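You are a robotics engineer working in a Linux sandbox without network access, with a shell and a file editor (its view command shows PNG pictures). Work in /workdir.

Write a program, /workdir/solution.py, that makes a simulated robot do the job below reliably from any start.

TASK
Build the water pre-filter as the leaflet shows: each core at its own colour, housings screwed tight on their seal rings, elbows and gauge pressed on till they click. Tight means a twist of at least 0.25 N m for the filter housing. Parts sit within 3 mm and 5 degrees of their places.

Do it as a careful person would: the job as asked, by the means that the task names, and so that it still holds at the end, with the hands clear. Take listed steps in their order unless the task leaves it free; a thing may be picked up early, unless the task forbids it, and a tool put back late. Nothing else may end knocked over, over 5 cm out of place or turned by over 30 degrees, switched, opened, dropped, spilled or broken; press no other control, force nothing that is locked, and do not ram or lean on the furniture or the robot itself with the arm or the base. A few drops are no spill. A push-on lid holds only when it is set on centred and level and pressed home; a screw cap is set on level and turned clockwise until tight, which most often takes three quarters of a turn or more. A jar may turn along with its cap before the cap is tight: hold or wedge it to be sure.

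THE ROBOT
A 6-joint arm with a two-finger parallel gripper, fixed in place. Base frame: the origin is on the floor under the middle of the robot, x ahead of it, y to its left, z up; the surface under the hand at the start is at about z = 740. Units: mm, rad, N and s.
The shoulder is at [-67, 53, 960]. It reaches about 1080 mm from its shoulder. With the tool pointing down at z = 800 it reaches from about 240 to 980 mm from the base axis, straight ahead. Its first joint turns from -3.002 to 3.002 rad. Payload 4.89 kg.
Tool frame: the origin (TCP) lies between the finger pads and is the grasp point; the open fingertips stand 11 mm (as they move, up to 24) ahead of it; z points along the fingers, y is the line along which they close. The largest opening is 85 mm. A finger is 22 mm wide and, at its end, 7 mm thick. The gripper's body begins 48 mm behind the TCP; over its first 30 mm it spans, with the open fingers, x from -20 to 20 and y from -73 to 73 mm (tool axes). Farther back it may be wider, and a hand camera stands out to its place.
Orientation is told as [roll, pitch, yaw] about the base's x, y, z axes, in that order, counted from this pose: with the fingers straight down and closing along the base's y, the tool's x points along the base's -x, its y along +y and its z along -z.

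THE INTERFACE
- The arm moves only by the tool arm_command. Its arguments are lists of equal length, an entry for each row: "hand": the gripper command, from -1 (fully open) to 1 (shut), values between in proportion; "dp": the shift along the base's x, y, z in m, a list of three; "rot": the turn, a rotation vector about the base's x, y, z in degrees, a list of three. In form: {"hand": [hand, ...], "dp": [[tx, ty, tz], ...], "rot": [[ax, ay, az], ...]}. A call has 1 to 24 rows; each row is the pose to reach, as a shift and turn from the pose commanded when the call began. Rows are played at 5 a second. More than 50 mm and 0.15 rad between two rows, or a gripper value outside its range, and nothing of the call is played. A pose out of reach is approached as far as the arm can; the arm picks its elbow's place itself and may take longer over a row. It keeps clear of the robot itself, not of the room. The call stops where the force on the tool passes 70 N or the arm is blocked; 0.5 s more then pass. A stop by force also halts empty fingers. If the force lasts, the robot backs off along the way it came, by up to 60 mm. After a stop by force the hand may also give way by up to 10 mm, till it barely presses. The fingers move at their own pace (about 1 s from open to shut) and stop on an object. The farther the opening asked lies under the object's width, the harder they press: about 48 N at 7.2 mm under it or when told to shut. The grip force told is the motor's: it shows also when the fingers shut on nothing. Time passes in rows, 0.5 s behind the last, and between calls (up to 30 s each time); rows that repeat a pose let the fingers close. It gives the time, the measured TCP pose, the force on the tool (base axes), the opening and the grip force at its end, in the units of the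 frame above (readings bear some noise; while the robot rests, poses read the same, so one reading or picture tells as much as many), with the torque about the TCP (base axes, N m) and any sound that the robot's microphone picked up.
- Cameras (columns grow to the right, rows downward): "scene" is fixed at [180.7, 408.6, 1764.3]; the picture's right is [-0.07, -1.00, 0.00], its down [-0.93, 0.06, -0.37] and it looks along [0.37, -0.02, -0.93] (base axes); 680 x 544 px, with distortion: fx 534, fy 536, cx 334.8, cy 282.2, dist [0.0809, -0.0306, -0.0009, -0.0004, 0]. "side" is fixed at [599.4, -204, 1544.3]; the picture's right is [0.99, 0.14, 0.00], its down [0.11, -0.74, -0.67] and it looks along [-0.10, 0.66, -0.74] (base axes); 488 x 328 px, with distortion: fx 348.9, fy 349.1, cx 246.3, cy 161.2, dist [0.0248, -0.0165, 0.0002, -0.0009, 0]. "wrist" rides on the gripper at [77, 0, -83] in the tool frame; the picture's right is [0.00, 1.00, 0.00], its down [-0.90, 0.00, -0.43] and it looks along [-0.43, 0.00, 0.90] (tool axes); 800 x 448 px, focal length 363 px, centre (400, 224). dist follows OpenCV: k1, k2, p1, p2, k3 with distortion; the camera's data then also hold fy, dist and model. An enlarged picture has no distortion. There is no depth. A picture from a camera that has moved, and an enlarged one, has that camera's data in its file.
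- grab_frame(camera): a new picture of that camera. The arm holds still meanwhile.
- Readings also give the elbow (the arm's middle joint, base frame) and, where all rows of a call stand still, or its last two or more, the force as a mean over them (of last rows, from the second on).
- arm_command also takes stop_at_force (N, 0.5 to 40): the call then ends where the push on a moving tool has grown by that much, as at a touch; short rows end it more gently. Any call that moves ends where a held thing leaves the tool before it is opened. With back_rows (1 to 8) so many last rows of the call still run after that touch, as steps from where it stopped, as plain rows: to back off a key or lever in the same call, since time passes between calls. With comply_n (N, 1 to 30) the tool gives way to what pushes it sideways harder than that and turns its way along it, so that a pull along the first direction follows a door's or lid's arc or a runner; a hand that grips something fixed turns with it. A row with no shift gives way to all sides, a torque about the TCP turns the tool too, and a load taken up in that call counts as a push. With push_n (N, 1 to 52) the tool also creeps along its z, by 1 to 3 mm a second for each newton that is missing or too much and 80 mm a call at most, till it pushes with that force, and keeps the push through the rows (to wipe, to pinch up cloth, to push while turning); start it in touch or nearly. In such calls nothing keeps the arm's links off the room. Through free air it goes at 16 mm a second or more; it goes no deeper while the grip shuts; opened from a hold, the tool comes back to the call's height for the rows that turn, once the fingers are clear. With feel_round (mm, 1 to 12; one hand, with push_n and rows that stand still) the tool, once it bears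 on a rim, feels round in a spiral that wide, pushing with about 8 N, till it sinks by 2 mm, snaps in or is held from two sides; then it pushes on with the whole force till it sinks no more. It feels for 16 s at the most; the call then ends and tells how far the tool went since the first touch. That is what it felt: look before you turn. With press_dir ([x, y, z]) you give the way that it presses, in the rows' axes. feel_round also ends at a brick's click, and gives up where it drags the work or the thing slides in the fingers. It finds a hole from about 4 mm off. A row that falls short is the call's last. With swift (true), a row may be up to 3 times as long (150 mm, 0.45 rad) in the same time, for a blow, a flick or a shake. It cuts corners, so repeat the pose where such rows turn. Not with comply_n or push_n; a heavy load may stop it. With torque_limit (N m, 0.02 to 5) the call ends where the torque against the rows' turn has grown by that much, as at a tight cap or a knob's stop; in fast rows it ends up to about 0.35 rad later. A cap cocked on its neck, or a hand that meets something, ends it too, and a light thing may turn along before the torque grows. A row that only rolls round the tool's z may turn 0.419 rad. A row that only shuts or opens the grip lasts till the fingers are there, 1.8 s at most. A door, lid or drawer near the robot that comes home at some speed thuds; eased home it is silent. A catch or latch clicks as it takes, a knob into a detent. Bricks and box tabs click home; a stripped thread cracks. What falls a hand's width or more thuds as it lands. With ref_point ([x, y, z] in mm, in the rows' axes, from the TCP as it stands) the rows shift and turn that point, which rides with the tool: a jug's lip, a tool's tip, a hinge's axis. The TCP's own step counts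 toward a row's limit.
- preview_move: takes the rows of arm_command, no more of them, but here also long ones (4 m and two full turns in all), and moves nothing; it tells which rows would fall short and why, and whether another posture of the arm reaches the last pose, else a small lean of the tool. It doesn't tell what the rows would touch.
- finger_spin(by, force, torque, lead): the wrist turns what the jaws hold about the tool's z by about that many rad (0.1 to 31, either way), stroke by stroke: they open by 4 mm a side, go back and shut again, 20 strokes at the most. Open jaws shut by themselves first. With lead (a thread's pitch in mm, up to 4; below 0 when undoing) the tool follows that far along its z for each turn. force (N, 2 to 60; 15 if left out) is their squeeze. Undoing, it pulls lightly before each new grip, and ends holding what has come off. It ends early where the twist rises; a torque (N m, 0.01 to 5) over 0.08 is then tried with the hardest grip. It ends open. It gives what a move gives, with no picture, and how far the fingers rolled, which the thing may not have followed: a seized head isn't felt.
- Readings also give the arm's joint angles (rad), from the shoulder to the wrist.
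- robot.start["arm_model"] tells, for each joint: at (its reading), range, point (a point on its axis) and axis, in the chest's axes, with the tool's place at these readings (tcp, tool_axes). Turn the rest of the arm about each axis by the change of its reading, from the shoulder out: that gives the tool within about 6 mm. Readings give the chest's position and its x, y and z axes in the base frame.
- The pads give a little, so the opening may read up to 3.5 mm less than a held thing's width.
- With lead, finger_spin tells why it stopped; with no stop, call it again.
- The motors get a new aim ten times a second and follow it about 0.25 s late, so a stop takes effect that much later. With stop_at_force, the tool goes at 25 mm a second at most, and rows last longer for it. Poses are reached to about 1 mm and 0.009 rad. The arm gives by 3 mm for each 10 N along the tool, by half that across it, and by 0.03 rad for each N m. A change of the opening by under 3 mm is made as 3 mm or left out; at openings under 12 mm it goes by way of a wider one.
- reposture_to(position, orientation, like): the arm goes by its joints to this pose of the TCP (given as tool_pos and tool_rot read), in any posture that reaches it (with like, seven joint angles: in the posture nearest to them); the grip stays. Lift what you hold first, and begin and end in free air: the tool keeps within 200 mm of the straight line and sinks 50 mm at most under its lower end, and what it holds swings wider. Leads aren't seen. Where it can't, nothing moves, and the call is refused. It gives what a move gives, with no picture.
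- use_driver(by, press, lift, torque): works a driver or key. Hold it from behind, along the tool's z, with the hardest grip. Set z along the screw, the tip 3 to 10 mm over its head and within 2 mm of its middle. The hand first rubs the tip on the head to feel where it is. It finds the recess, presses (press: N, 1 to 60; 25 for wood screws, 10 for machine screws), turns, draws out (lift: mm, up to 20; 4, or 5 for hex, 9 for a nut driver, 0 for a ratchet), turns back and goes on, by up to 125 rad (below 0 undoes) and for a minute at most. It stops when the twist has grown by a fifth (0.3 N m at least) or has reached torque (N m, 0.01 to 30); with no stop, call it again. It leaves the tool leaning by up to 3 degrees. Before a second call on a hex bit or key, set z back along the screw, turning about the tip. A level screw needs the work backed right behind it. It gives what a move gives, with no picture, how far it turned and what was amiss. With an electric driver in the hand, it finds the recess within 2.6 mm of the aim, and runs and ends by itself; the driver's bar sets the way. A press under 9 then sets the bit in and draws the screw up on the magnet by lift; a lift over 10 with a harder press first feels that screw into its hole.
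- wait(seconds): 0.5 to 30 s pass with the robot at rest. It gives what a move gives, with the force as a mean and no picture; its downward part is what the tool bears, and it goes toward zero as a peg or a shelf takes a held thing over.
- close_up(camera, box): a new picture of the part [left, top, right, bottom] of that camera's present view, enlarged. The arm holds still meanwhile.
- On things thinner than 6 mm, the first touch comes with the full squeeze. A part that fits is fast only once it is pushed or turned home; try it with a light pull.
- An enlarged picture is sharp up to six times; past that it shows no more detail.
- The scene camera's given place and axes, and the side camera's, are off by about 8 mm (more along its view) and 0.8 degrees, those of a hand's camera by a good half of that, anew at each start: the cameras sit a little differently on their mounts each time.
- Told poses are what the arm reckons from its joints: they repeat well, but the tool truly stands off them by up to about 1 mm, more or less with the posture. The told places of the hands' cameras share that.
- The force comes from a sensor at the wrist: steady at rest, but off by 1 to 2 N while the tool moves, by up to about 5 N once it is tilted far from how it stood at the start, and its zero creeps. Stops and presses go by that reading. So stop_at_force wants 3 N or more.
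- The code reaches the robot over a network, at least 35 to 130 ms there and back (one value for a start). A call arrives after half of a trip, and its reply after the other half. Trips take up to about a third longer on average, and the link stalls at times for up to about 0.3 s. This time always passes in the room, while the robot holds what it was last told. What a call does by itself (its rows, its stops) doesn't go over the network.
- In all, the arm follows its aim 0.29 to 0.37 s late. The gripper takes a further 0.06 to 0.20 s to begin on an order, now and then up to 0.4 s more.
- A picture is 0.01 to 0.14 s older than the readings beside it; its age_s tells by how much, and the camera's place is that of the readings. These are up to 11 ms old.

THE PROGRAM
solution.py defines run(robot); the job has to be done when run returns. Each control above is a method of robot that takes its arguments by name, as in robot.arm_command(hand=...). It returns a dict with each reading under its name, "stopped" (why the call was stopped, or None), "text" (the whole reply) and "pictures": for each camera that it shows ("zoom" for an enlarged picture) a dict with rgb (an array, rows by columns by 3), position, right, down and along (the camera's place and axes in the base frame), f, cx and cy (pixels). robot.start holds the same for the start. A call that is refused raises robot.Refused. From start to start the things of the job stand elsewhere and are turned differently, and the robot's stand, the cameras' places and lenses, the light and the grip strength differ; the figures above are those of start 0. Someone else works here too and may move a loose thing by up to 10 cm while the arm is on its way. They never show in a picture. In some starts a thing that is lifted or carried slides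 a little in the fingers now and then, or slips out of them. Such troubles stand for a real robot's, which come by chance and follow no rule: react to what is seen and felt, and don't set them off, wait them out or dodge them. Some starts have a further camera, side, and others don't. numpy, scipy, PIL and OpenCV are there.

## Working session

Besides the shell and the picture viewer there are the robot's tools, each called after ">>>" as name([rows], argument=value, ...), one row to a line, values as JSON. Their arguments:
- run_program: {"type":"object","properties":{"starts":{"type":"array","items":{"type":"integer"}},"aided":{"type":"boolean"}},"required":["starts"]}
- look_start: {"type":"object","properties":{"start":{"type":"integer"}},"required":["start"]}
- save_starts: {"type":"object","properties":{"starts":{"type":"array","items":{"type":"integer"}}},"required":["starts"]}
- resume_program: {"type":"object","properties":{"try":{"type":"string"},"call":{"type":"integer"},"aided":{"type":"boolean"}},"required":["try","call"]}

Start 0 reads:
clock: 0.0
tool_pos: [134.5, 530.5, 1081.6]
tool_rot: [0.0, 0.0, 0.0]
ft_force: [0.0, 0.0, 0.0]
ft_torque: [0.0, 0.0, 0.0]
opening: 85.3
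grasp_force: 0.0
joint angles: [1.178, 0.073, 0.0, 1.651, 1.724, 1.571, 1.178]
elbow: [65.9, 31.8, 1384.0]
chest position: [-0.2, -0.3, 960.0]
chest axes: [[1.0, 0.0, 0.0], [0.0, 1.0, 0.0], [0.0, 0.0, 1.0]]
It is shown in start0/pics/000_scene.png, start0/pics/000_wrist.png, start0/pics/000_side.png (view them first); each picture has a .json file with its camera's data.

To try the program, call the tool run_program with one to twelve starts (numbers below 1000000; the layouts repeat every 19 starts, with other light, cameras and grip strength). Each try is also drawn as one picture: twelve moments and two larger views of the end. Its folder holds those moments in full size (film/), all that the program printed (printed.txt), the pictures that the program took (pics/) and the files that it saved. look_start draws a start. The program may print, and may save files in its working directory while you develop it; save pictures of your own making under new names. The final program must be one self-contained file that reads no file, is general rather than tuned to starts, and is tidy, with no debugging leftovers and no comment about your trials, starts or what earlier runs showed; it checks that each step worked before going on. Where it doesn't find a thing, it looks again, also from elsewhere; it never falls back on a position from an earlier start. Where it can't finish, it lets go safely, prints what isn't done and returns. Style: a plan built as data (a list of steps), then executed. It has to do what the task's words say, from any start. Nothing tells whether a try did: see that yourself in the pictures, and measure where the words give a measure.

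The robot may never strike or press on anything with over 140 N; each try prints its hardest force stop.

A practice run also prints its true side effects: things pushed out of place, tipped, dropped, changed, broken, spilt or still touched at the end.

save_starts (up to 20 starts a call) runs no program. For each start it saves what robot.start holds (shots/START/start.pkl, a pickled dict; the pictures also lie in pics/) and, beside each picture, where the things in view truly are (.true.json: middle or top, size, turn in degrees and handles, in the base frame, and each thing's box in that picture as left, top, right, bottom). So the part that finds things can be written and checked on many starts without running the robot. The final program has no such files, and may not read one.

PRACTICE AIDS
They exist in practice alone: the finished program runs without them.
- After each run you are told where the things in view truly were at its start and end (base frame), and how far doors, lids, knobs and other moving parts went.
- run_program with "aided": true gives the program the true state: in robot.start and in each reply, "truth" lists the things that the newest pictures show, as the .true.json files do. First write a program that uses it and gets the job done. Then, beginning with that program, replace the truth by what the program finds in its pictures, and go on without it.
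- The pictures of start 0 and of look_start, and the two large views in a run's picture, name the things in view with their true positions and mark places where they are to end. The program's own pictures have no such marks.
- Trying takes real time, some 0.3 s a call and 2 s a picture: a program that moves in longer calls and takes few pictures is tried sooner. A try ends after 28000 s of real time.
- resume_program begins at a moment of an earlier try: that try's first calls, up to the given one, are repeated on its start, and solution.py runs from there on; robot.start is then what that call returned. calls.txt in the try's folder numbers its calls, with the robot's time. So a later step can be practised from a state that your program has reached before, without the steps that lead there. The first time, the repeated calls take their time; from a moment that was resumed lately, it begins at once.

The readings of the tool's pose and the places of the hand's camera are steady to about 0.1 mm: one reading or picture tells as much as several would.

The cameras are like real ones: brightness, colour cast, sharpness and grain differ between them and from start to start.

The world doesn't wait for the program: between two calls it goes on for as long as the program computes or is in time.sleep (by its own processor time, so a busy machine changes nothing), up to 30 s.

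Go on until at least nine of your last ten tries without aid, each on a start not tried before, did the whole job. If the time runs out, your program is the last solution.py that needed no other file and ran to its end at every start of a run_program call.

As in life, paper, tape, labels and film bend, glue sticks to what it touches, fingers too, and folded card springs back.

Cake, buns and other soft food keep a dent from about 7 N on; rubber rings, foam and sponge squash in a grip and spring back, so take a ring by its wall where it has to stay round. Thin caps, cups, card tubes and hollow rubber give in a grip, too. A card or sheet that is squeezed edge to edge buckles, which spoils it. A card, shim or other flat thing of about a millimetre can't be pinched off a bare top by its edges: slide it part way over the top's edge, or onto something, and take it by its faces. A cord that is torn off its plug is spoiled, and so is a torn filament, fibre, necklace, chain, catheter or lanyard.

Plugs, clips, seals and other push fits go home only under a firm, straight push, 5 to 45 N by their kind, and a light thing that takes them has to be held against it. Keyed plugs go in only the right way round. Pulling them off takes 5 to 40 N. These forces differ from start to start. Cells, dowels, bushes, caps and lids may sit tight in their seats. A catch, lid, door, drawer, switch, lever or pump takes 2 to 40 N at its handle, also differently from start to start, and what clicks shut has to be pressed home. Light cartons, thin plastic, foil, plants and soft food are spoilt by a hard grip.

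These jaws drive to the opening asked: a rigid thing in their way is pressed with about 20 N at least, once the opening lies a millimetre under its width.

```bash
cd /workdir && ls -laR . | head -50 && cat start0/pics/*.json | head -150; nproc; python3 --version
```

```text
.:
total 16
drwxr-xr-x  4 agent agent 4096 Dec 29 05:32 .
drwxr-xr-x 22 root  root  4096 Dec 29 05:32 ..
drwxr-xr-x  2 agent agent 4096 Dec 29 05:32 pics
drwxr-xr-x  3 agent agent 4096 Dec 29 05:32 start0

./pics:
total 8
drwxr-xr-x 2 agent agent 4096 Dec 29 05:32 .
drwxr-xr-x 4 agent agent 4096 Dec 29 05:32 ..

./start0:
total 12
drwxr-xr-x 3 agent agent 4096 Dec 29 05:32 .
drwxr-xr-x 4 agent agent 4096 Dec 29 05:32 ..
drwxr-xr-x 2 agent agent 4096 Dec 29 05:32 pics

./start0/pics:
total 1216
drwxr-xr-x 2 agent agent   4096 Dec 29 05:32 .
drwxr-xr-x 3 agent agent   4096 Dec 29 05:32 ..
-rw-r--r-- 1 agent agent    277 Jan  1  1970 000_scene.json
-rw-r--r-- 1 agent agent 562090 Jan  1  1970 000_scene.png
-rw-r--r-- 1 agent agent    274 Jan  1  1970 000_side.json
-rw-r--r-- 1 agent agent 248259 Jan  1  1970 000_side.png
-rw-r--r-- 1 agent agent    191 Jan  1  1970 000_wrist.json
-rw-r--r-- 1 agent agent 406439 Jan  1  1970 000_wrist.png
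{"position": [180.7, 408.6, 1764.3], "right": [-0.0653, -0.9979, 0.0], "down": [-0.9266, 0.0606, -0.3712], "along": [0.3704, -0.0242, -0.9285], "f": 534.0, "cx": 334.8, "cy": 282.2, "fy": 536.0, "dist": [0.0809, -0.0306, -0.0009, -0.0004, 0], "model": "radial", "age_s": 0.099}{"position": [599.4, -204.0, 1544.3], "right": [0.9897, 0.1433, 0.0], "down": [0.1066, -0.736, -0.6685], "along": [-0.0958, 0.6616, -0.7437], "f": 348.9, "cx": 246.3, "cy": 161.2, "fy": 349.1, "dist": [0.0248, -0.0165, 0.0002, -0.0009, 0], "model": "radial", "age_s": 0.098}{"position": [58.4, 529.6, 1165.1], "right": [0.0007, 1.0, 0.0003], "down": [0.902, -0.0008, 0.4317], "along": [0.4317, -0.0001, -0.902], "f": 363.1, "cx": 400.0, "cy": 224.0, "age_s": 0.103}2
Python 3.13.15
```

View /workdir/start0/pics/000_scene.png

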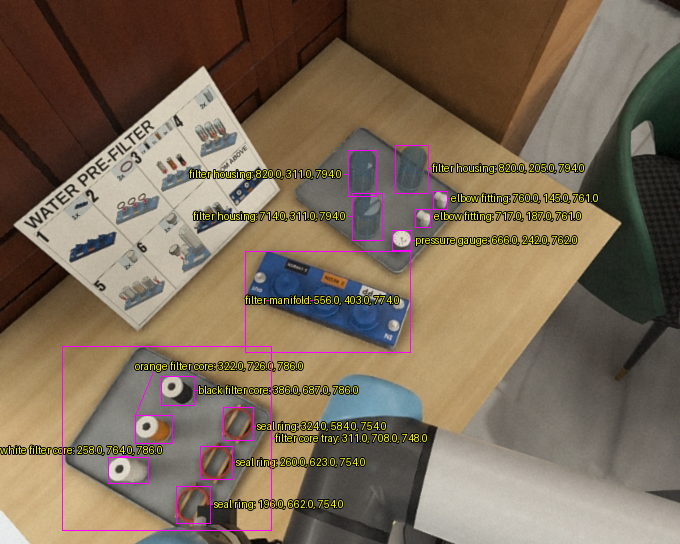

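View /workdir/start0/pics/000_wrist.png

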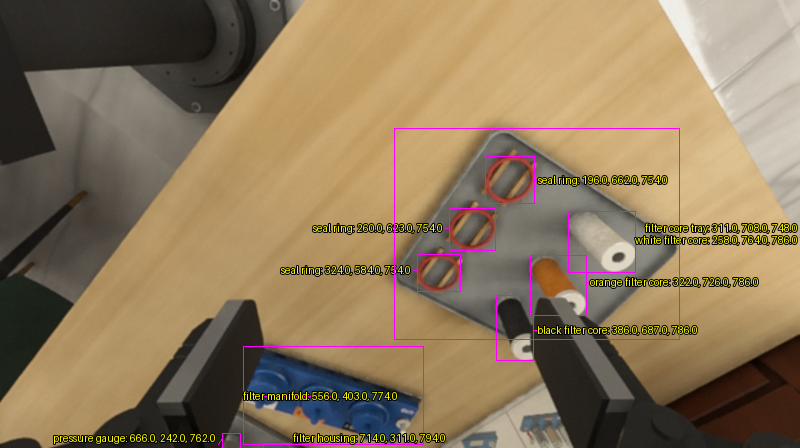

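View /workdir/start0/pics/000_side.png

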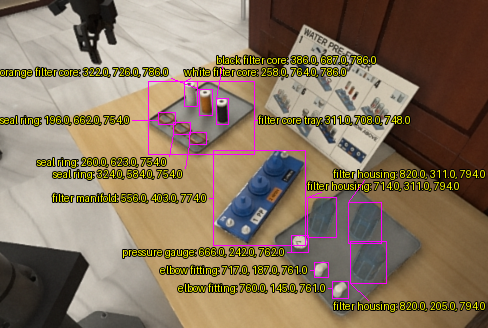

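>>> save_starts(starts=[0,1,2,3,4,5,6,7,8,9,10,11,12,13,14,15,16,17,18])

```text
shots/0: start.pkl, pics/000_scene.true.json, pics/000_wrist.true.json, pics/000_side.true.json
shots/1: start.pkl, pics/000_scene.true.json, pics/000_wrist.true.json, pics/000_side.true.json
shots/2: start.pkl, pics/000_scene.true.json, pics/000_wrist.true.json, pics/000_side.true.json
shots/3: start.pkl, pics/000_scene.true.json, pics/000_wrist.true.json, pics/000_side.true.json
shots/4: start.pkl, pics/000_scene.true.json, pics/000_wrist.true.json, pics/000_side.true.json
shots/5: start.pkl, pics/000_scene.true.json, pics/000_wrist.true.json, pics/000_side.true.json
shots/6: start.pkl, pics/000_scene.true.json, pics/000_wrist.true.json, pics/000_side.true.json
shots/7: start.pkl, pics/000_scene.true.json, pics/000_wrist.true.json, pics/000_side.true.json
shots/8: start.pkl, pics/000_scene.true.json, pics/000_wrist.true.json, pics/000_side.true.json
shots/9: start.pkl, pics/000_scene.true.json, pics/000_wrist.true.json, pics/000_side.true.json
shots/10: start.pkl, pics/000_scene.true.json, pics/000_wrist.true.json, pics/000_side.true.json
shots/11: start.pkl, pics/000_scene.true.json, pics/000_wrist.true.json, pics/000_side.true.json
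shots/12: start.pkl, pics/000_scene.true.json, pics/000_wrist.true.json, pics/000_side.true.json
shots/13: start.pkl, pics/000_scene.true.json, pics/000_wrist.true.json, pics/000_side.true.json
shots/14: start.pkl, pics/000_scene.true.json, pics/000_wrist.true.json, pics/000_side.true.json
shots/15: start.pkl, pics/000_scene.true.json, pics/000_wrist.true.json, pics/000_side.true.json
shots/16: start.pkl, pics/000_scene.true.json, pics/000_wrist.true.json, pics/000_side.true.json
shots/17: start.pkl, pics/000_scene.true.json, pics/000_wrist.true.json, pics/000_side.true.json
shots/18: start.pkl, pics/000_scene.true.json, pics/000_wrist.true.json, pics/000_side.true.json
```

```bash
cd /workdir && ls -R shots | head -40; cat shots/0/pics/*scene.true.json; python3 -c "
import pickle
d=pickle.load(open('shots/0/start.pkl','rb'))
for k,v in d.items():
    if k!='pictures': print(k,v)
for k,v in d['pictures'].items(): print(k,{a:b for a,b in v.items() if a!='rgb'})
"; pip list 2>/dev/null
```

```text
shots:
0
1
10
11
12
13
14
15
16
17
18
2
3
4
5
6
7
8
9

shots/0:
pics
start.pkl

shots/0/pics:
000_scene.json
000_scene.png
000_scene.true.json
000_side.json
000_side.png
000_side.true.json
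000_wrist.json
000_wrist.png
000_wrist.true.json

shots/1:
pics
start.pkl

{"time_s": 0.0, "things": [{"name": "filter manifold", "centre": [556.0, 403.0, 774.0], "size": [320.0, 110.0, 68.0], "yaw": 65.0, "tilt": 0, "foot_top_z": [740.0, 808.0], "box": [245, 251, 410, 352]}, {"name": "seal ring", "centre": [196.0, 662.0, 754.0], "size": [56.0, 56.0, 5.0], "yaw": -31.0, "tilt": 0, "foot_top_z": [752.0, 757.0], "box": [176, 486, 210, 523]}, {"name": "white filter core", "centre": [258.0, 764.0, 786.0], "size": [36.0, 34.0, 85.0], "yaw": -31.0, "tilt": 0, "foot_top_z": [744.0, 829.0], "box": [108, 457, 148, 483]}, {"name": "seal ring", "centre": [260.0, 623.0, 754.0], "size": [56.0, 56.0, 5.0], "yaw": -31.0, "tilt": 0, "foot_top_z": [752.0, 757.0], "box": [200, 446, 232, 479]}, {"name": "orange filter core", "centre": [322.0, 726.0, 786.0], "size": [36.0, 34.0, 85.0], "yaw": -31.0, "tilt": 0, "foot_top_z": [744.0, 829.0], "box": [135, 415, 172, 443]}, {"name": "seal ring", "centre": [324.0, 584.0, 754.0], "size": [56.0, 56.0, 5.0], "yaw": -31.0, "tilt": 0, "foot_top_z": [752.0, 757.0], "box": [223, 407, 253, 440]}, {"name": "black filter core", "centre": [386.0, 687.0, 786.0], "size": [36.0, 34.0, 85.0], "yaw": -31.0, "tilt": 0, "foot_top_z": [744.0, 829.0], "box": [161, 376, 194, 405]}, {"name": "filter housing", "centre": [714.0, 311.0, 794.0], "size": [57.0, 57.0, 101.0], "yaw": -45.0, "tilt": 0, "foot_top_z": [744.0, 845.0], "box": [352, 193, 382, 240]}, {"name": "filter housing", "centre": [820.0, 311.0, 794.0], "size": [57.0, 57.0, 101.0], "yaw": -45.0, "tilt": 0, "foot_top_z": [744.0, 845.0], "box": [348, 150, 376, 196]}, {"name": "filter housing", "centre": [820.0, 205.0, 794.0], "size": [57.0, 57.0, 101.0], "yaw": -45.0, "tilt": 0, "foot_top_z": [744.0, 845.0], "box":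 [395, 145, 428, 193]}, {"name": "elbow fitting", "centre": [717.0, 187.0, 761.0], "size": [20.0, 29.0, 34.0], "yaw": -45.0, "tilt": 0, "foot_top_z": [744.0, 778.0], "box": [415, 209, 430, 227]}, {"name": "elbow fitting", "centre": [760.0, 145.0, 761.0], "size": [20.0, 29.0, 34.0], "yaw": -45.0, "tilt": 0, "foot_top_z": [744.0, 778.0], "box": [433, 191, 447, 209]}, {"name": "pressure gauge", "centre": [666.0, 242.0, 762.0], "size": [38.0, 38.0, 36.0], "yaw": -45.0, "tilt": 0, "foot_top_z": [744.0, 780.0], "box": [392, 230, 411, 250]}, {"name": "filter core tray", "centre": [311.0, 708.0, 748.0], "size": [240.0, 300.0, 16.0], "yaw": -31.0, "tilt": 0, "foot_top_z": [740.0, 756.0], "box": [62, 346, 271, 530]}]}stopped None
text clock: 0.0
tool_pos: [134.5, 530.5, 1081.6]
tool_rot: [0.0, 0.0, 0.0]
ft_force: [0.0, 0.0, 0.0]
ft_torque: [0.0, 0.0, 0.0]
opening: 85.3
grasp_force: 0.0
joint angles: [1.178, 0.073, 0.0, 1.651, 1.724, 1.571, 1.178]
elbow: [65.9, 31.8, 1384.0]
chest position: [-0.2, -0.3, 960.0]
chest axes: [[1.0, 0.0, 0.0], [0.0, 1.0, 0.0], [0.0, 0.0, 1.0]]
clock 0.0
tool_pos [134.5, 530.5, 1081.6]
tool_rot [0.0, 0.0, 0.0]
ft_force [0.0, 0.0, 0.0]
ft_torque [0.0, 0.0, 0.0]
opening 85.3
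grasp_force 0.0
joint angles [1.178, 0.073, 0.0, 1.651, 1.724, 1.571, 1.178]
elbow [65.9, 31.8, 1384.0]
chest position [-0.2, -0.3, 960.0]
chest axes [[1.0, 0.0, 0.0], [0.0, 1.0, 0.0], [0.0, 0.0, 1.0]]
arm_model {'at': [1.1781, 0.07365, 0.0, 1.65108, 1.72456, 1.5708, 1.17792], 'range': [[-2.96706, 2.96706], [-1.65806, 1.95477], [0.0, 0.0], [0.03491, 2.86234], [-1.15192, 4.76475], [-2.96706, 2.96706], [-3.05433, 3.05433]], 'point': [[60.0, 0.0, 0.0], [-67.5, 52.8, 0.0], [-67.5, 52.8, 0.0], [65.5, 31.6, 423.8], [213.8, 389.5, 363.7], [96.4, 438.1, 363.7], [134.7, 530.4, 263.6]], 'axis': [[0.0, 0.0, 1.0], [-0.9239, 0.3827, 0.0], [0.0, 0.0, 0.0], [-0.9239, 0.3827, 0.0], [0.9239, -0.3827, 0.0], [-0.3827, -0.9239, 0.0003], [-0.0001, -0.0003, -1.0]], 'slides': [False, False, False, False, False, False, False], 'tcp': [134.7, 530.4, 121.6], 'tool_axes': [[-1.0, -0.0001, 0.0001], [-0.0001, 1.0, -0.0003], [-0.0001, -0.0003, -1.0]]}
scene {'position': array([ 180.7,  408.6, 1764.3]), 'right': array([-0.0653, -0.9979,  0.    ]), 'down': array([-0.9266,  0.0606, -0.3712]), 'along': array([ 0.3704, -0.0242, -0.9285]), 'f': 534.0, 'cx': 334.8, 'cy': 282.2, 'fy': 536.0, 'dist': array([ 0.0809, -0.0306, -0.0009, -0.0004,  0.    ]), 'model': 'radial', 'age_s': 0.099}
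wrist {'position': array([  58.4,  529.6, 1165.1]), 'right': array([7.e-04, 1.e+00, 3.e-04]), 'down': array([ 9.020e-01, -8.000e-04,  4.317e-01]), 'along': array([ 4.317e-01, -1.000e-04, -9.020e-01]), 'f': 363.1, 'cx': 400.0, 'cy': 224.0, 'age_s': 0.103}
side {'position': array([ 599.4, -204. , 1544.3]), 'right': array([0.9897, 0.1433, 0.    ]), 'down': array([ 0.1066, -0.736 , -0.6685]), 'along': array([-0.0958,  0.6616, -0.7437]), 'f': 348.9, 'cx': 246.3, 'cy': 161.2, 'fy': 349.1, 'dist': array([ 0.0248, -0.0165,  0.0002, -0.0009,  0.    ]), 'model': 'radial', 'age_s': 0.098}
```

```bash
cd /workdir && mkdir -p v && python3 -c "
import cv2,numpy as np
ims=[cv2.imread(f'shots/{i}/pics/000_scene.png') for i in range(19)]
print([i.shape for i in ims])
for k in range(0,19,6):
    g=ims[k:k+6]
    g=[cv2.resize(i,(680,544)) for i in g]
    while len(g)<6: g.append(np.zeros_like(g[0]))
    cv2.imwrite(f'v/sc{k}.png',np.vstack([np.hstack(g[:3]),np.hstack(g[3:])]))
"
python3 -c "
import json,pickle
for i in range(19):
    d=pickle.load(open(f'/workdir/shots/{i}/start.pkl','rb'))
    print('---',i,d['tool_pos'],d['tool_rot'],d['joint angles'],d['chest position'],list(d['pictures']),d['pictures']['scene']['position'],d['pictures']['wrist']['f'],d['pictures']['wrist']['rgb'].shape)
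    T={}
    for c in d['pictures']:
        for t in json.load(open(f'/workdir/shots/{i}/pics/000_{c}.true.json'))['things']:
            T[(t['name'],tuple(t['centre']))]=t
    for k in sorted(T): print('   ',k,T[k]['size'],T[k]['yaw'],T[k]['foot_top_z'])
" > v/truth.txt; head -70 v/truth.txt; grep -- --- v/truth.txt
```

```text
[(544, 680, 3), (544, 680, 3), (544, 680, 3), (544, 680, 3), (544, 680, 3), (544, 680, 3), (544, 680, 3), (544, 680, 3), (544, 680, 3), (544, 680, 3), (544, 680, 3), (544, 680, 3), (544, 680, 3), (544, 680, 3), (544, 680, 3), (544, 680, 3), (544, 680, 3), (544, 680, 3), (544, 680, 3)]
--- 0 [134.5, 530.5, 1081.6] [0.0, 0.0, 0.0] [1.178, 0.073, 0.0, 1.651, 1.724, 1.571, 1.178] [-0.2, -0.3, 960.0] ['scene', 'wrist', 'side'] [ 180.7  408.6 1764.3] 363.1 (448, 800, 3)
    ('black filter core', (386.0, 687.0, 786.0)) [36.0, 34.0, 85.0] -31.0 [744.0, 829.0]
    ('elbow fitting', (717.0, 187.0, 761.0)) [20.0, 29.0, 34.0] -45.0 [744.0, 778.0]
    ('elbow fitting', (760.0, 145.0, 761.0)) [20.0, 29.0, 34.0] -45.0 [744.0, 778.0]
    ('filter core tray', (311.0, 708.0, 748.0)) [240.0, 300.0, 16.0] -31.0 [740.0, 756.0]
    ('filter housing', (714.0, 311.0, 794.0)) [57.0, 57.0, 101.0] -45.0 [744.0, 845.0]
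    ('filter housing', (820.0, 205.0, 794.0)) [57.0, 57.0, 101.0] -45.0 [744.0, 845.0]
    ('filter housing', (820.0, 311.0, 794.0)) [57.0, 57.0, 101.0] -45.0 [744.0, 845.0]
    ('filter manifold', (556.0, 403.0, 774.0)) [320.0, 110.0, 68.0] 65.0 [740.0, 808.0]
    ('orange filter core', (322.0, 726.0, 786.0)) [36.0, 34.0, 85.0] -31.0 [744.0, 829.0]
    ('pressure gauge', (666.0, 242.0, 762.0)) [38.0, 38.0, 36.0] -45.0 [744.0, 780.0]
    ('seal ring', (196.0, 662.0, 754.0)) [56.0, 56.0, 5.0] -31.0 [752.0, 757.0]
    ('seal ring', (260.0, 623.0, 754.0)) [56.0, 56.0, 5.0] -31.0 [752.0, 757.0]
    ('seal ring', (324.0, 584.0, 754.0)) [56.0, 56.0, 5.0] -31.0 [752.0, 757.0]
    ('white filter core', (258.0, 764.0, 786.0)) [36.0, 34.0, 85.0] -31.0 [744.0, 829.0]
--- 1 [261.1, 503.7, 1083.7] [0.002, 0.0, 0.0] [0.941, 0.089, 0.0, 1.63, 1.719, 1.571, 0.941] [-0.0, -0.0, 960.0] ['scene', 'wrist', 'side'] [  39.4  438.6 2112.7] 363.1 (448, 800, 3)
    ('black filter core', (366.0, 733.0, 786.0)) [36.0, 34.0, 85.0] -51.0 [744.0, 829.0]
    ('elbow fitting', (717.0, 258.0, 761.0)) [20.0, 29.0, 34.0] -45.0 [744.0, 778.0]
    ('elbow fitting', (760.0, 215.0, 761.0)) [20.0, 29.0, 34.0] -45.0 [744.0, 778.0]
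    ('filter core tray', (303.0, 779.0, 748.0)) [240.0, 300.0, 16.0] -51.0 [740.0, 756.0]
    ('filter housing', (714.0, 382.0, 794.0)) [57.0, 57.0, 101.0] -45.0 [744.0, 845.0]
    ('filter housing', (820.0, 276.0, 794.0)) [57.0, 57.0, 101.0] -45.0 [744.0, 845.0]
    ('filter housing', (820.0, 382.0, 794.0)) [57.0, 57.0, 101.0] -45.0 [744.0, 845.0]
    ('filter manifold', (542.0, 538.0, 774.0)) [320.0, 110.0, 68.0] 15.0 [740.0, 808.0]
    ('orange filter core', (319.0, 792.0, 786.0)) [36.0, 34.0, 85.0] -51.0 [744.0, 829.0]
    ('pressure gauge', (666.0, 313.0, 762.0)) [38.0, 38.0, 36.0] -45.0 [744.0, 780.0]
    ('seal ring', (178.0, 775.0, 754.0)) [56.0, 56.0, 5.0] -51.0 [752.0, 757.0]
    ('seal ring', (225.0, 717.0, 754.0)) [56.0, 56.0, 5.0] -51.0 [752.0, 757.0]
    ('seal ring', (272.0, 658.0, 754.0)) [56.0, 56.0, 5.0] -51.0 [752.0, 757.0]
    ('white filter core', (272.0, 850.0, 786.0)) [36.0, 34.0, 85.0] -51.0 [744.0, 829.0]
--- 2 [14.9, 489.9, 1042.2] [-0.002, 0.0, 0.0] [1.388, -0.012, 0.0, 1.843, 1.829, 1.571, 1.386] [0.0, -0.2, 960.1] ['scene', 'wrist', 'side'] [ 154.4  582.7 1788.7] 363.1 (448, 800, 3)
    ('black filter core', (413.0, 754.0, 786.0)) [36.0, 34.0, 85.0] -49.0 [744.0, 829.0]
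    ('elbow fitting', (760.0, 275.0, 761.0)) [20.0, 29.0, 34.0] -44.0 [744.0, 778.0]
    ('elbow fitting', (803.0, 233.0, 761.0)) [20.0, 29.0, 34.0] -44.0 [744.0, 778.0]
    ('filter housing', (756.0, 399.0, 794.0)) [57.0, 57.0, 101.0] -44.0 [744.0, 845.0]
    ('filter housing', (862.0, 400.0, 794.0)) [57.0, 57.0, 101.0] -44.0 [744.0, 845.0]
    ('filter housing', (863.0, 294.0, 794.0)) [57.0, 57.0, 101.0] -44.0 [744.0, 845.0]
    ('filter manifold', (513.0, 553.0, 774.0)) [320.0, 110.0, 68.0] -167.0 [740.0, 808.0]
    ('orange filter core', (364.0, 811.0, 786.0)) [36.0, 34.0, 85.0] -49.0 [744.0, 829.0]
    ('pressure gauge', (708.0, 329.0, 762.0)) [38.0, 38.0, 36.0] -44.0 [744.0, 780.0]
    ('seal ring', (224.0, 789.0, 754.0)) [56.0, 56.0, 5.0] -49.0 [752.0, 757.0]
    ('seal ring', (273.0, 732.0, 754.0)) [56.0, 56.0, 5.0] -49.0 [752.0, 757.0]
    ('seal ring', (322.0, 675.0, 754.0)) [56.0, 56.0, 5.0] -49.0 [752.0, 757.0]
    ('white filter core', (315.0, 867.0, 786.0)) [36.0, 34.0, 85.0] -49.0 [744.0, 829.0]
--- 3 [201.9, 441.0, 1091.0] [0.0, 0.0, 0.0] [0.965, -0.108, 0.0, 1.805, 1.698, 1.571, 0.965] [0.1, -0.0, 959.9] ['scene', 'wrist', 'side'] [ 248.8  371.2 1808.8] 363.1 (448, 800, 3)
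    ('black filter core', (263.0, 716.0, 786.0)) [36.0, 34.0, 85.0] -53.0 [744.0, 829.0]
    ('elbow fitting', (576.0, 258.0, 761.0)) [20.0, 29.0, 34.0] -45.0 [744.0, 778.0]
    ('elbow fitting', (618.0, 215.0, 761.0)) [20.0, 29.0, 34.0] -45.0 [744.0, 778.0]
    ('filter housing', (573.0, 382.0, 794.0)) [57.0, 57.0, 101.0] -45.0 [744.0, 845.0]
    ('filter housing', (679.0, 276.0, 794.0)) [57.0, 57.0, 101.0] -45.0 [744.0, 845.0]
    ('filter housing', (679.0, 382.0, 794.0)) [57.0, 57.0, 101.0] -45.0 [744.0, 845.0]
    ('filter manifold', (396.0, 450.0, 774.0)) [320.0, 110.0, 68.0] -113.0 [740.0, 808.0]
    ('orange filter core', (218.0, 776.0, 786.0)) [36.0, 34.0, 85.0] -53.0 [744.0, 829.0]
    ('pressure gauge', (525.0, 313.0, 762.0)) [38.0, 38.0, 36.0] -45.0 [744.0, 780.0]
    ('seal ring', (77.0, 765.0, 754.0)) [56.0, 56.0, 5.0] -53.0 [752.0, 757.0]
    ('seal ring', (122.0, 705.0, 754.0)) [56.0, 56.0, 5.0] -53.0 [752.0, 757.0]
    ('seal ring', (166.0, 645.0, 754.0)) [56.0, 56.0, 5.0] -53.0 [752.0, 757.0]
    ('white filter core', (173.0, 837.0, 786.0)) [36.0, 34.0, 85.0] -53.0 [744.0, 829.0]
--- 4 [232.8, 439.7, 996.9] [0.0, 0.0, 0.0] [0.909, -0.024, 0.0, 1.977, 1.953, 1.571, 0.909] [0.0, 0.1, 959.9] ['scene', 'wrist', 'side'] [ 287.3  300.6 1783.6] 363.1 (448, 800, 3)
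    ('black filter core', (307.0, 778.0, 786.0)) [36.0, 34.0, 85.0] -48.0 [744.0, 829.0]
    ('elbow fitting', (647.0, 329.0, 761.0)) [20.0, 29.0, 34.0] -45.0 [744.0, 778.0]
    ('elbow fitting', (689.0, 286.0, 761.0)) [20.0, 29.0, 34.0] -45.0 [744.0, 778.0]
    ('filter housing', (643.0, 453.0, 794.0)) [57.0, 57.0, 101.0] -45.0 [744.0, 845.0]
    ('filter housing', (750.0, 346.0, 794.0)) [57.0, 57.0, 101.0] -45.0 [744.0, 845.0]
    ('filter housing', (750.0, 453.0, 794.0)) [57.0, 57.0, 101.0] -45.0 [744.0, 845.0]
    ('filter manifold', (434.0, 587.0, 774.0)) [320.0, 110.0, 68.0] 25.0 [740.0, 808.0]
    ('orange filter core', (257.0, 834.0, 786.0)) [36.0, 34.0, 85.0] -48.0 [744.0, 829.0]
    ('pressure gauge', (595.0, 383.0, 762.0)) [38.0, 38.0, 36.0] -45.0 [744.0, 780.0]
    ('seal ring', (118.0, 811.0, 754.0)) [56.0, 56.0, 5.0] -48.0 [752.0, 757.0]
    ('seal ring', (167.0, 755.0, 754.0)) [56.0, 56.0, 5.0] -48.0 [752.0, 757.0]
--- 0 [134.5, 530.5, 1081.6] [0.0, 0.0, 0.0] [1.178, 0.073, 0.0, 1.651, 1.724, 1.571, 1.178] [-0.2, -0.3, 960.0] ['scene', 'wrist', 'side'] [ 180.7  408.6 1764.3] 363.1 (448, 800, 3)
--- 1 [261.1, 503.7, 1083.7] [0.002, 0.0, 0.0] [0.941, 0.089, 0.0, 1.63, 1.719, 1.571, 0.941] [-0.0, -0.0, 960.0] ['scene', 'wrist', 'side'] [  39.4  438.6 2112.7] 363.1 (448, 800, 3)
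--- 2 [14.9, 489.9, 1042.2] [-0.002, 0.0, 0.0] [1.388, -0.012, 0.0, 1.843, 1.829, 1.571, 1.386] [0.0, -0.2, 960.1] ['scene', 'wrist', 'side'] [ 154.4  582.7 1788.7] 363.1 (448, 800, 3)
--- 3 [201.9, 441.0, 1091.0] [0.0, 0.0, 0.0] [0.965, -0.108, 0.0, 1.805, 1.698, 1.571, 0.965] [0.1, -0.0, 959.9] ['scene', 'wrist', 'side'] [ 248.8  371.2 1808.8] 363.1 (448, 800, 3)
--- 4 [232.8, 439.7, 996.9] [0.0, 0.0, 0.0] [0.909, -0.024, 0.0, 1.977, 1.953, 1.571, 0.909] [0.0, 0.1, 959.9] ['scene', 'wrist', 'side'] [ 287.3  300.6 1783.6] 363.1 (448, 800, 3)
--- 5 [134.5, 608.7, 1074.9] [0.002, 0.0, -0.002] [1.229, 0.262, 0.0, 1.447, 1.71, 1.571, 1.23] [-0.0, 0.1, 960.0] ['scene', 'wrist', 'side'] [ 480.7  261.2 1758.3] 363.1 (448, 800, 3)
--- 6 [494.2, 374.7, 1068.5] [0.0, 0.0, 0.0] [0.476, 0.169, 0.0, 1.576, 1.745, 1.571, 0.475] [0.1, 0.2, 959.9] ['scene', 'wrist', 'side'] [ 350.8  306.4 1795.6] 363.1 (448, 800, 3)
--- 7 [70.2, 438.4, 1080.7] [0.0, 0.0, -0.001] [1.237, -0.166, 0.0, 1.881, 1.716, 1.571, 1.239] [-0.1, -0.1, 960.0] ['scene', 'wrist', 'side'] [ 526.5  180.1 1747.7] 363.1 (448, 800, 3)
--- 8 [412.1, 224.1, 1002.8] [0.0, 0.0, 0.004] [0.241, -0.173, 0.0, 2.093, 1.92, 1.571, 0.237] [0.2, 0.1, 960.0] ['scene', 'wrist', 'side'] [ 195.   442.3 1774. ] 363.1 (448, 800, 3)
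--- 9 [451.3, 196.5, 1056.0] [0.0, 0.0, 0.0] [0.154, -0.157, 0.0, 1.939, 1.78, 1.571, 0.154] [-0.0, 0.1, 960.0] ['scene', 'wrist', 'side'] [ 149.3  476.3 1782.7] 363.1 (448, 800, 3)
--- 10 [516.5, 304.0, 1021.0] [0.0, 0.002, 0.001] [0.34, 0.136, 0.0, 1.74, 1.876, 1.571, 0.339] [0.1, -0.0, 960.0] ['scene', 'wrist', 'side'] [ 385.9  180.6 1762.4] 363.1 (448, 800, 3)
--- 11 [148.6, 464.3, 991.3] [0.0, 0.002, 0.003] [1.094, -0.017, 0.0, 1.986, 1.967, 1.569, 1.091] [-0.1, -0.1, 959.9] ['scene', 'wrist', 'side'] [ 369.3  459.3 1820.8] 363.1 (448, 800, 3)
--- 12 [246.9, 466.6, 1002.8] [0.0, 0.002, -0.002] [0.92, 0.044, 0.0, 1.892, 1.934, 1.571, 0.922] [0.1, -0.2, 960.1] ['scene', 'wrist', 'side'] [ 485.9  626.9 1822.6] 363.1 (448, 800, 3)
--- 13 [521.8, 203.5, 1067.6] [-0.002, 0.0, 0.002] [0.147, 0.005, 0.0, 1.759, 1.763, 1.573, 0.145] [0.1, -0.2, 960.0] ['scene', 'wrist', 'side'] [ 219.1  488.3 1814.2] 363.1 (448, 800, 3)
--- 14 [379.7, 249.2, 1012.1] [0.0, 0.0, 0.0] [0.326, -0.215, 0.0, 2.1, 1.885, 1.571, 0.326] [-0.1, -0.0, 960.0] ['scene', 'wrist', 'side'] [ 288.4  405.2 1782.3] 363.1 (448, 800, 3)
--- 15 [76.5, 550.1, 1046.8] [0.0, 0.0, 0.0] [1.295, 0.124, 0.0, 1.686, 1.812, 1.571, 1.295] [-0.0, 0.1, 960.1] ['scene', 'wrist', 'side'] [ 298.7  401.9 1801.2] 363.1 (448, 800, 3)
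--- 16 [612.1, 15.2, 1042.4] [0.0, 0.0, 0.0] [-0.218, 0.133, 0.0, 1.688, 1.82, 1.571, -0.218] [0.0, -0.1, 959.9] ['scene', 'wrist', 'side'] [ 205.9  220.2 1799.8] 363.1 (448, 800, 3)
--- 17 [464.1, 406.1, 1041.6] [0.0, 0.0, 0.0] [0.552, 0.182, 0.0, 1.632, 1.813, 1.571, 0.552] [0.0, -0.2, 960.1] ['scene', 'wrist', 'side'] [ 585.2  750.8 1771.3] 363.1 (448, 800, 3)
--- 18 [253.6, 428.7, 1033.6] [0.0, -0.002, 0.002] [0.857, -0.061, 0.0, 1.913, 1.852, 1.573, 0.857] [-0.0, 0.1, 960.0] ['scene', 'wrist', 'side'] [ 270.9  288.7 1809.3] 363.1 (448, 800, 3)
```

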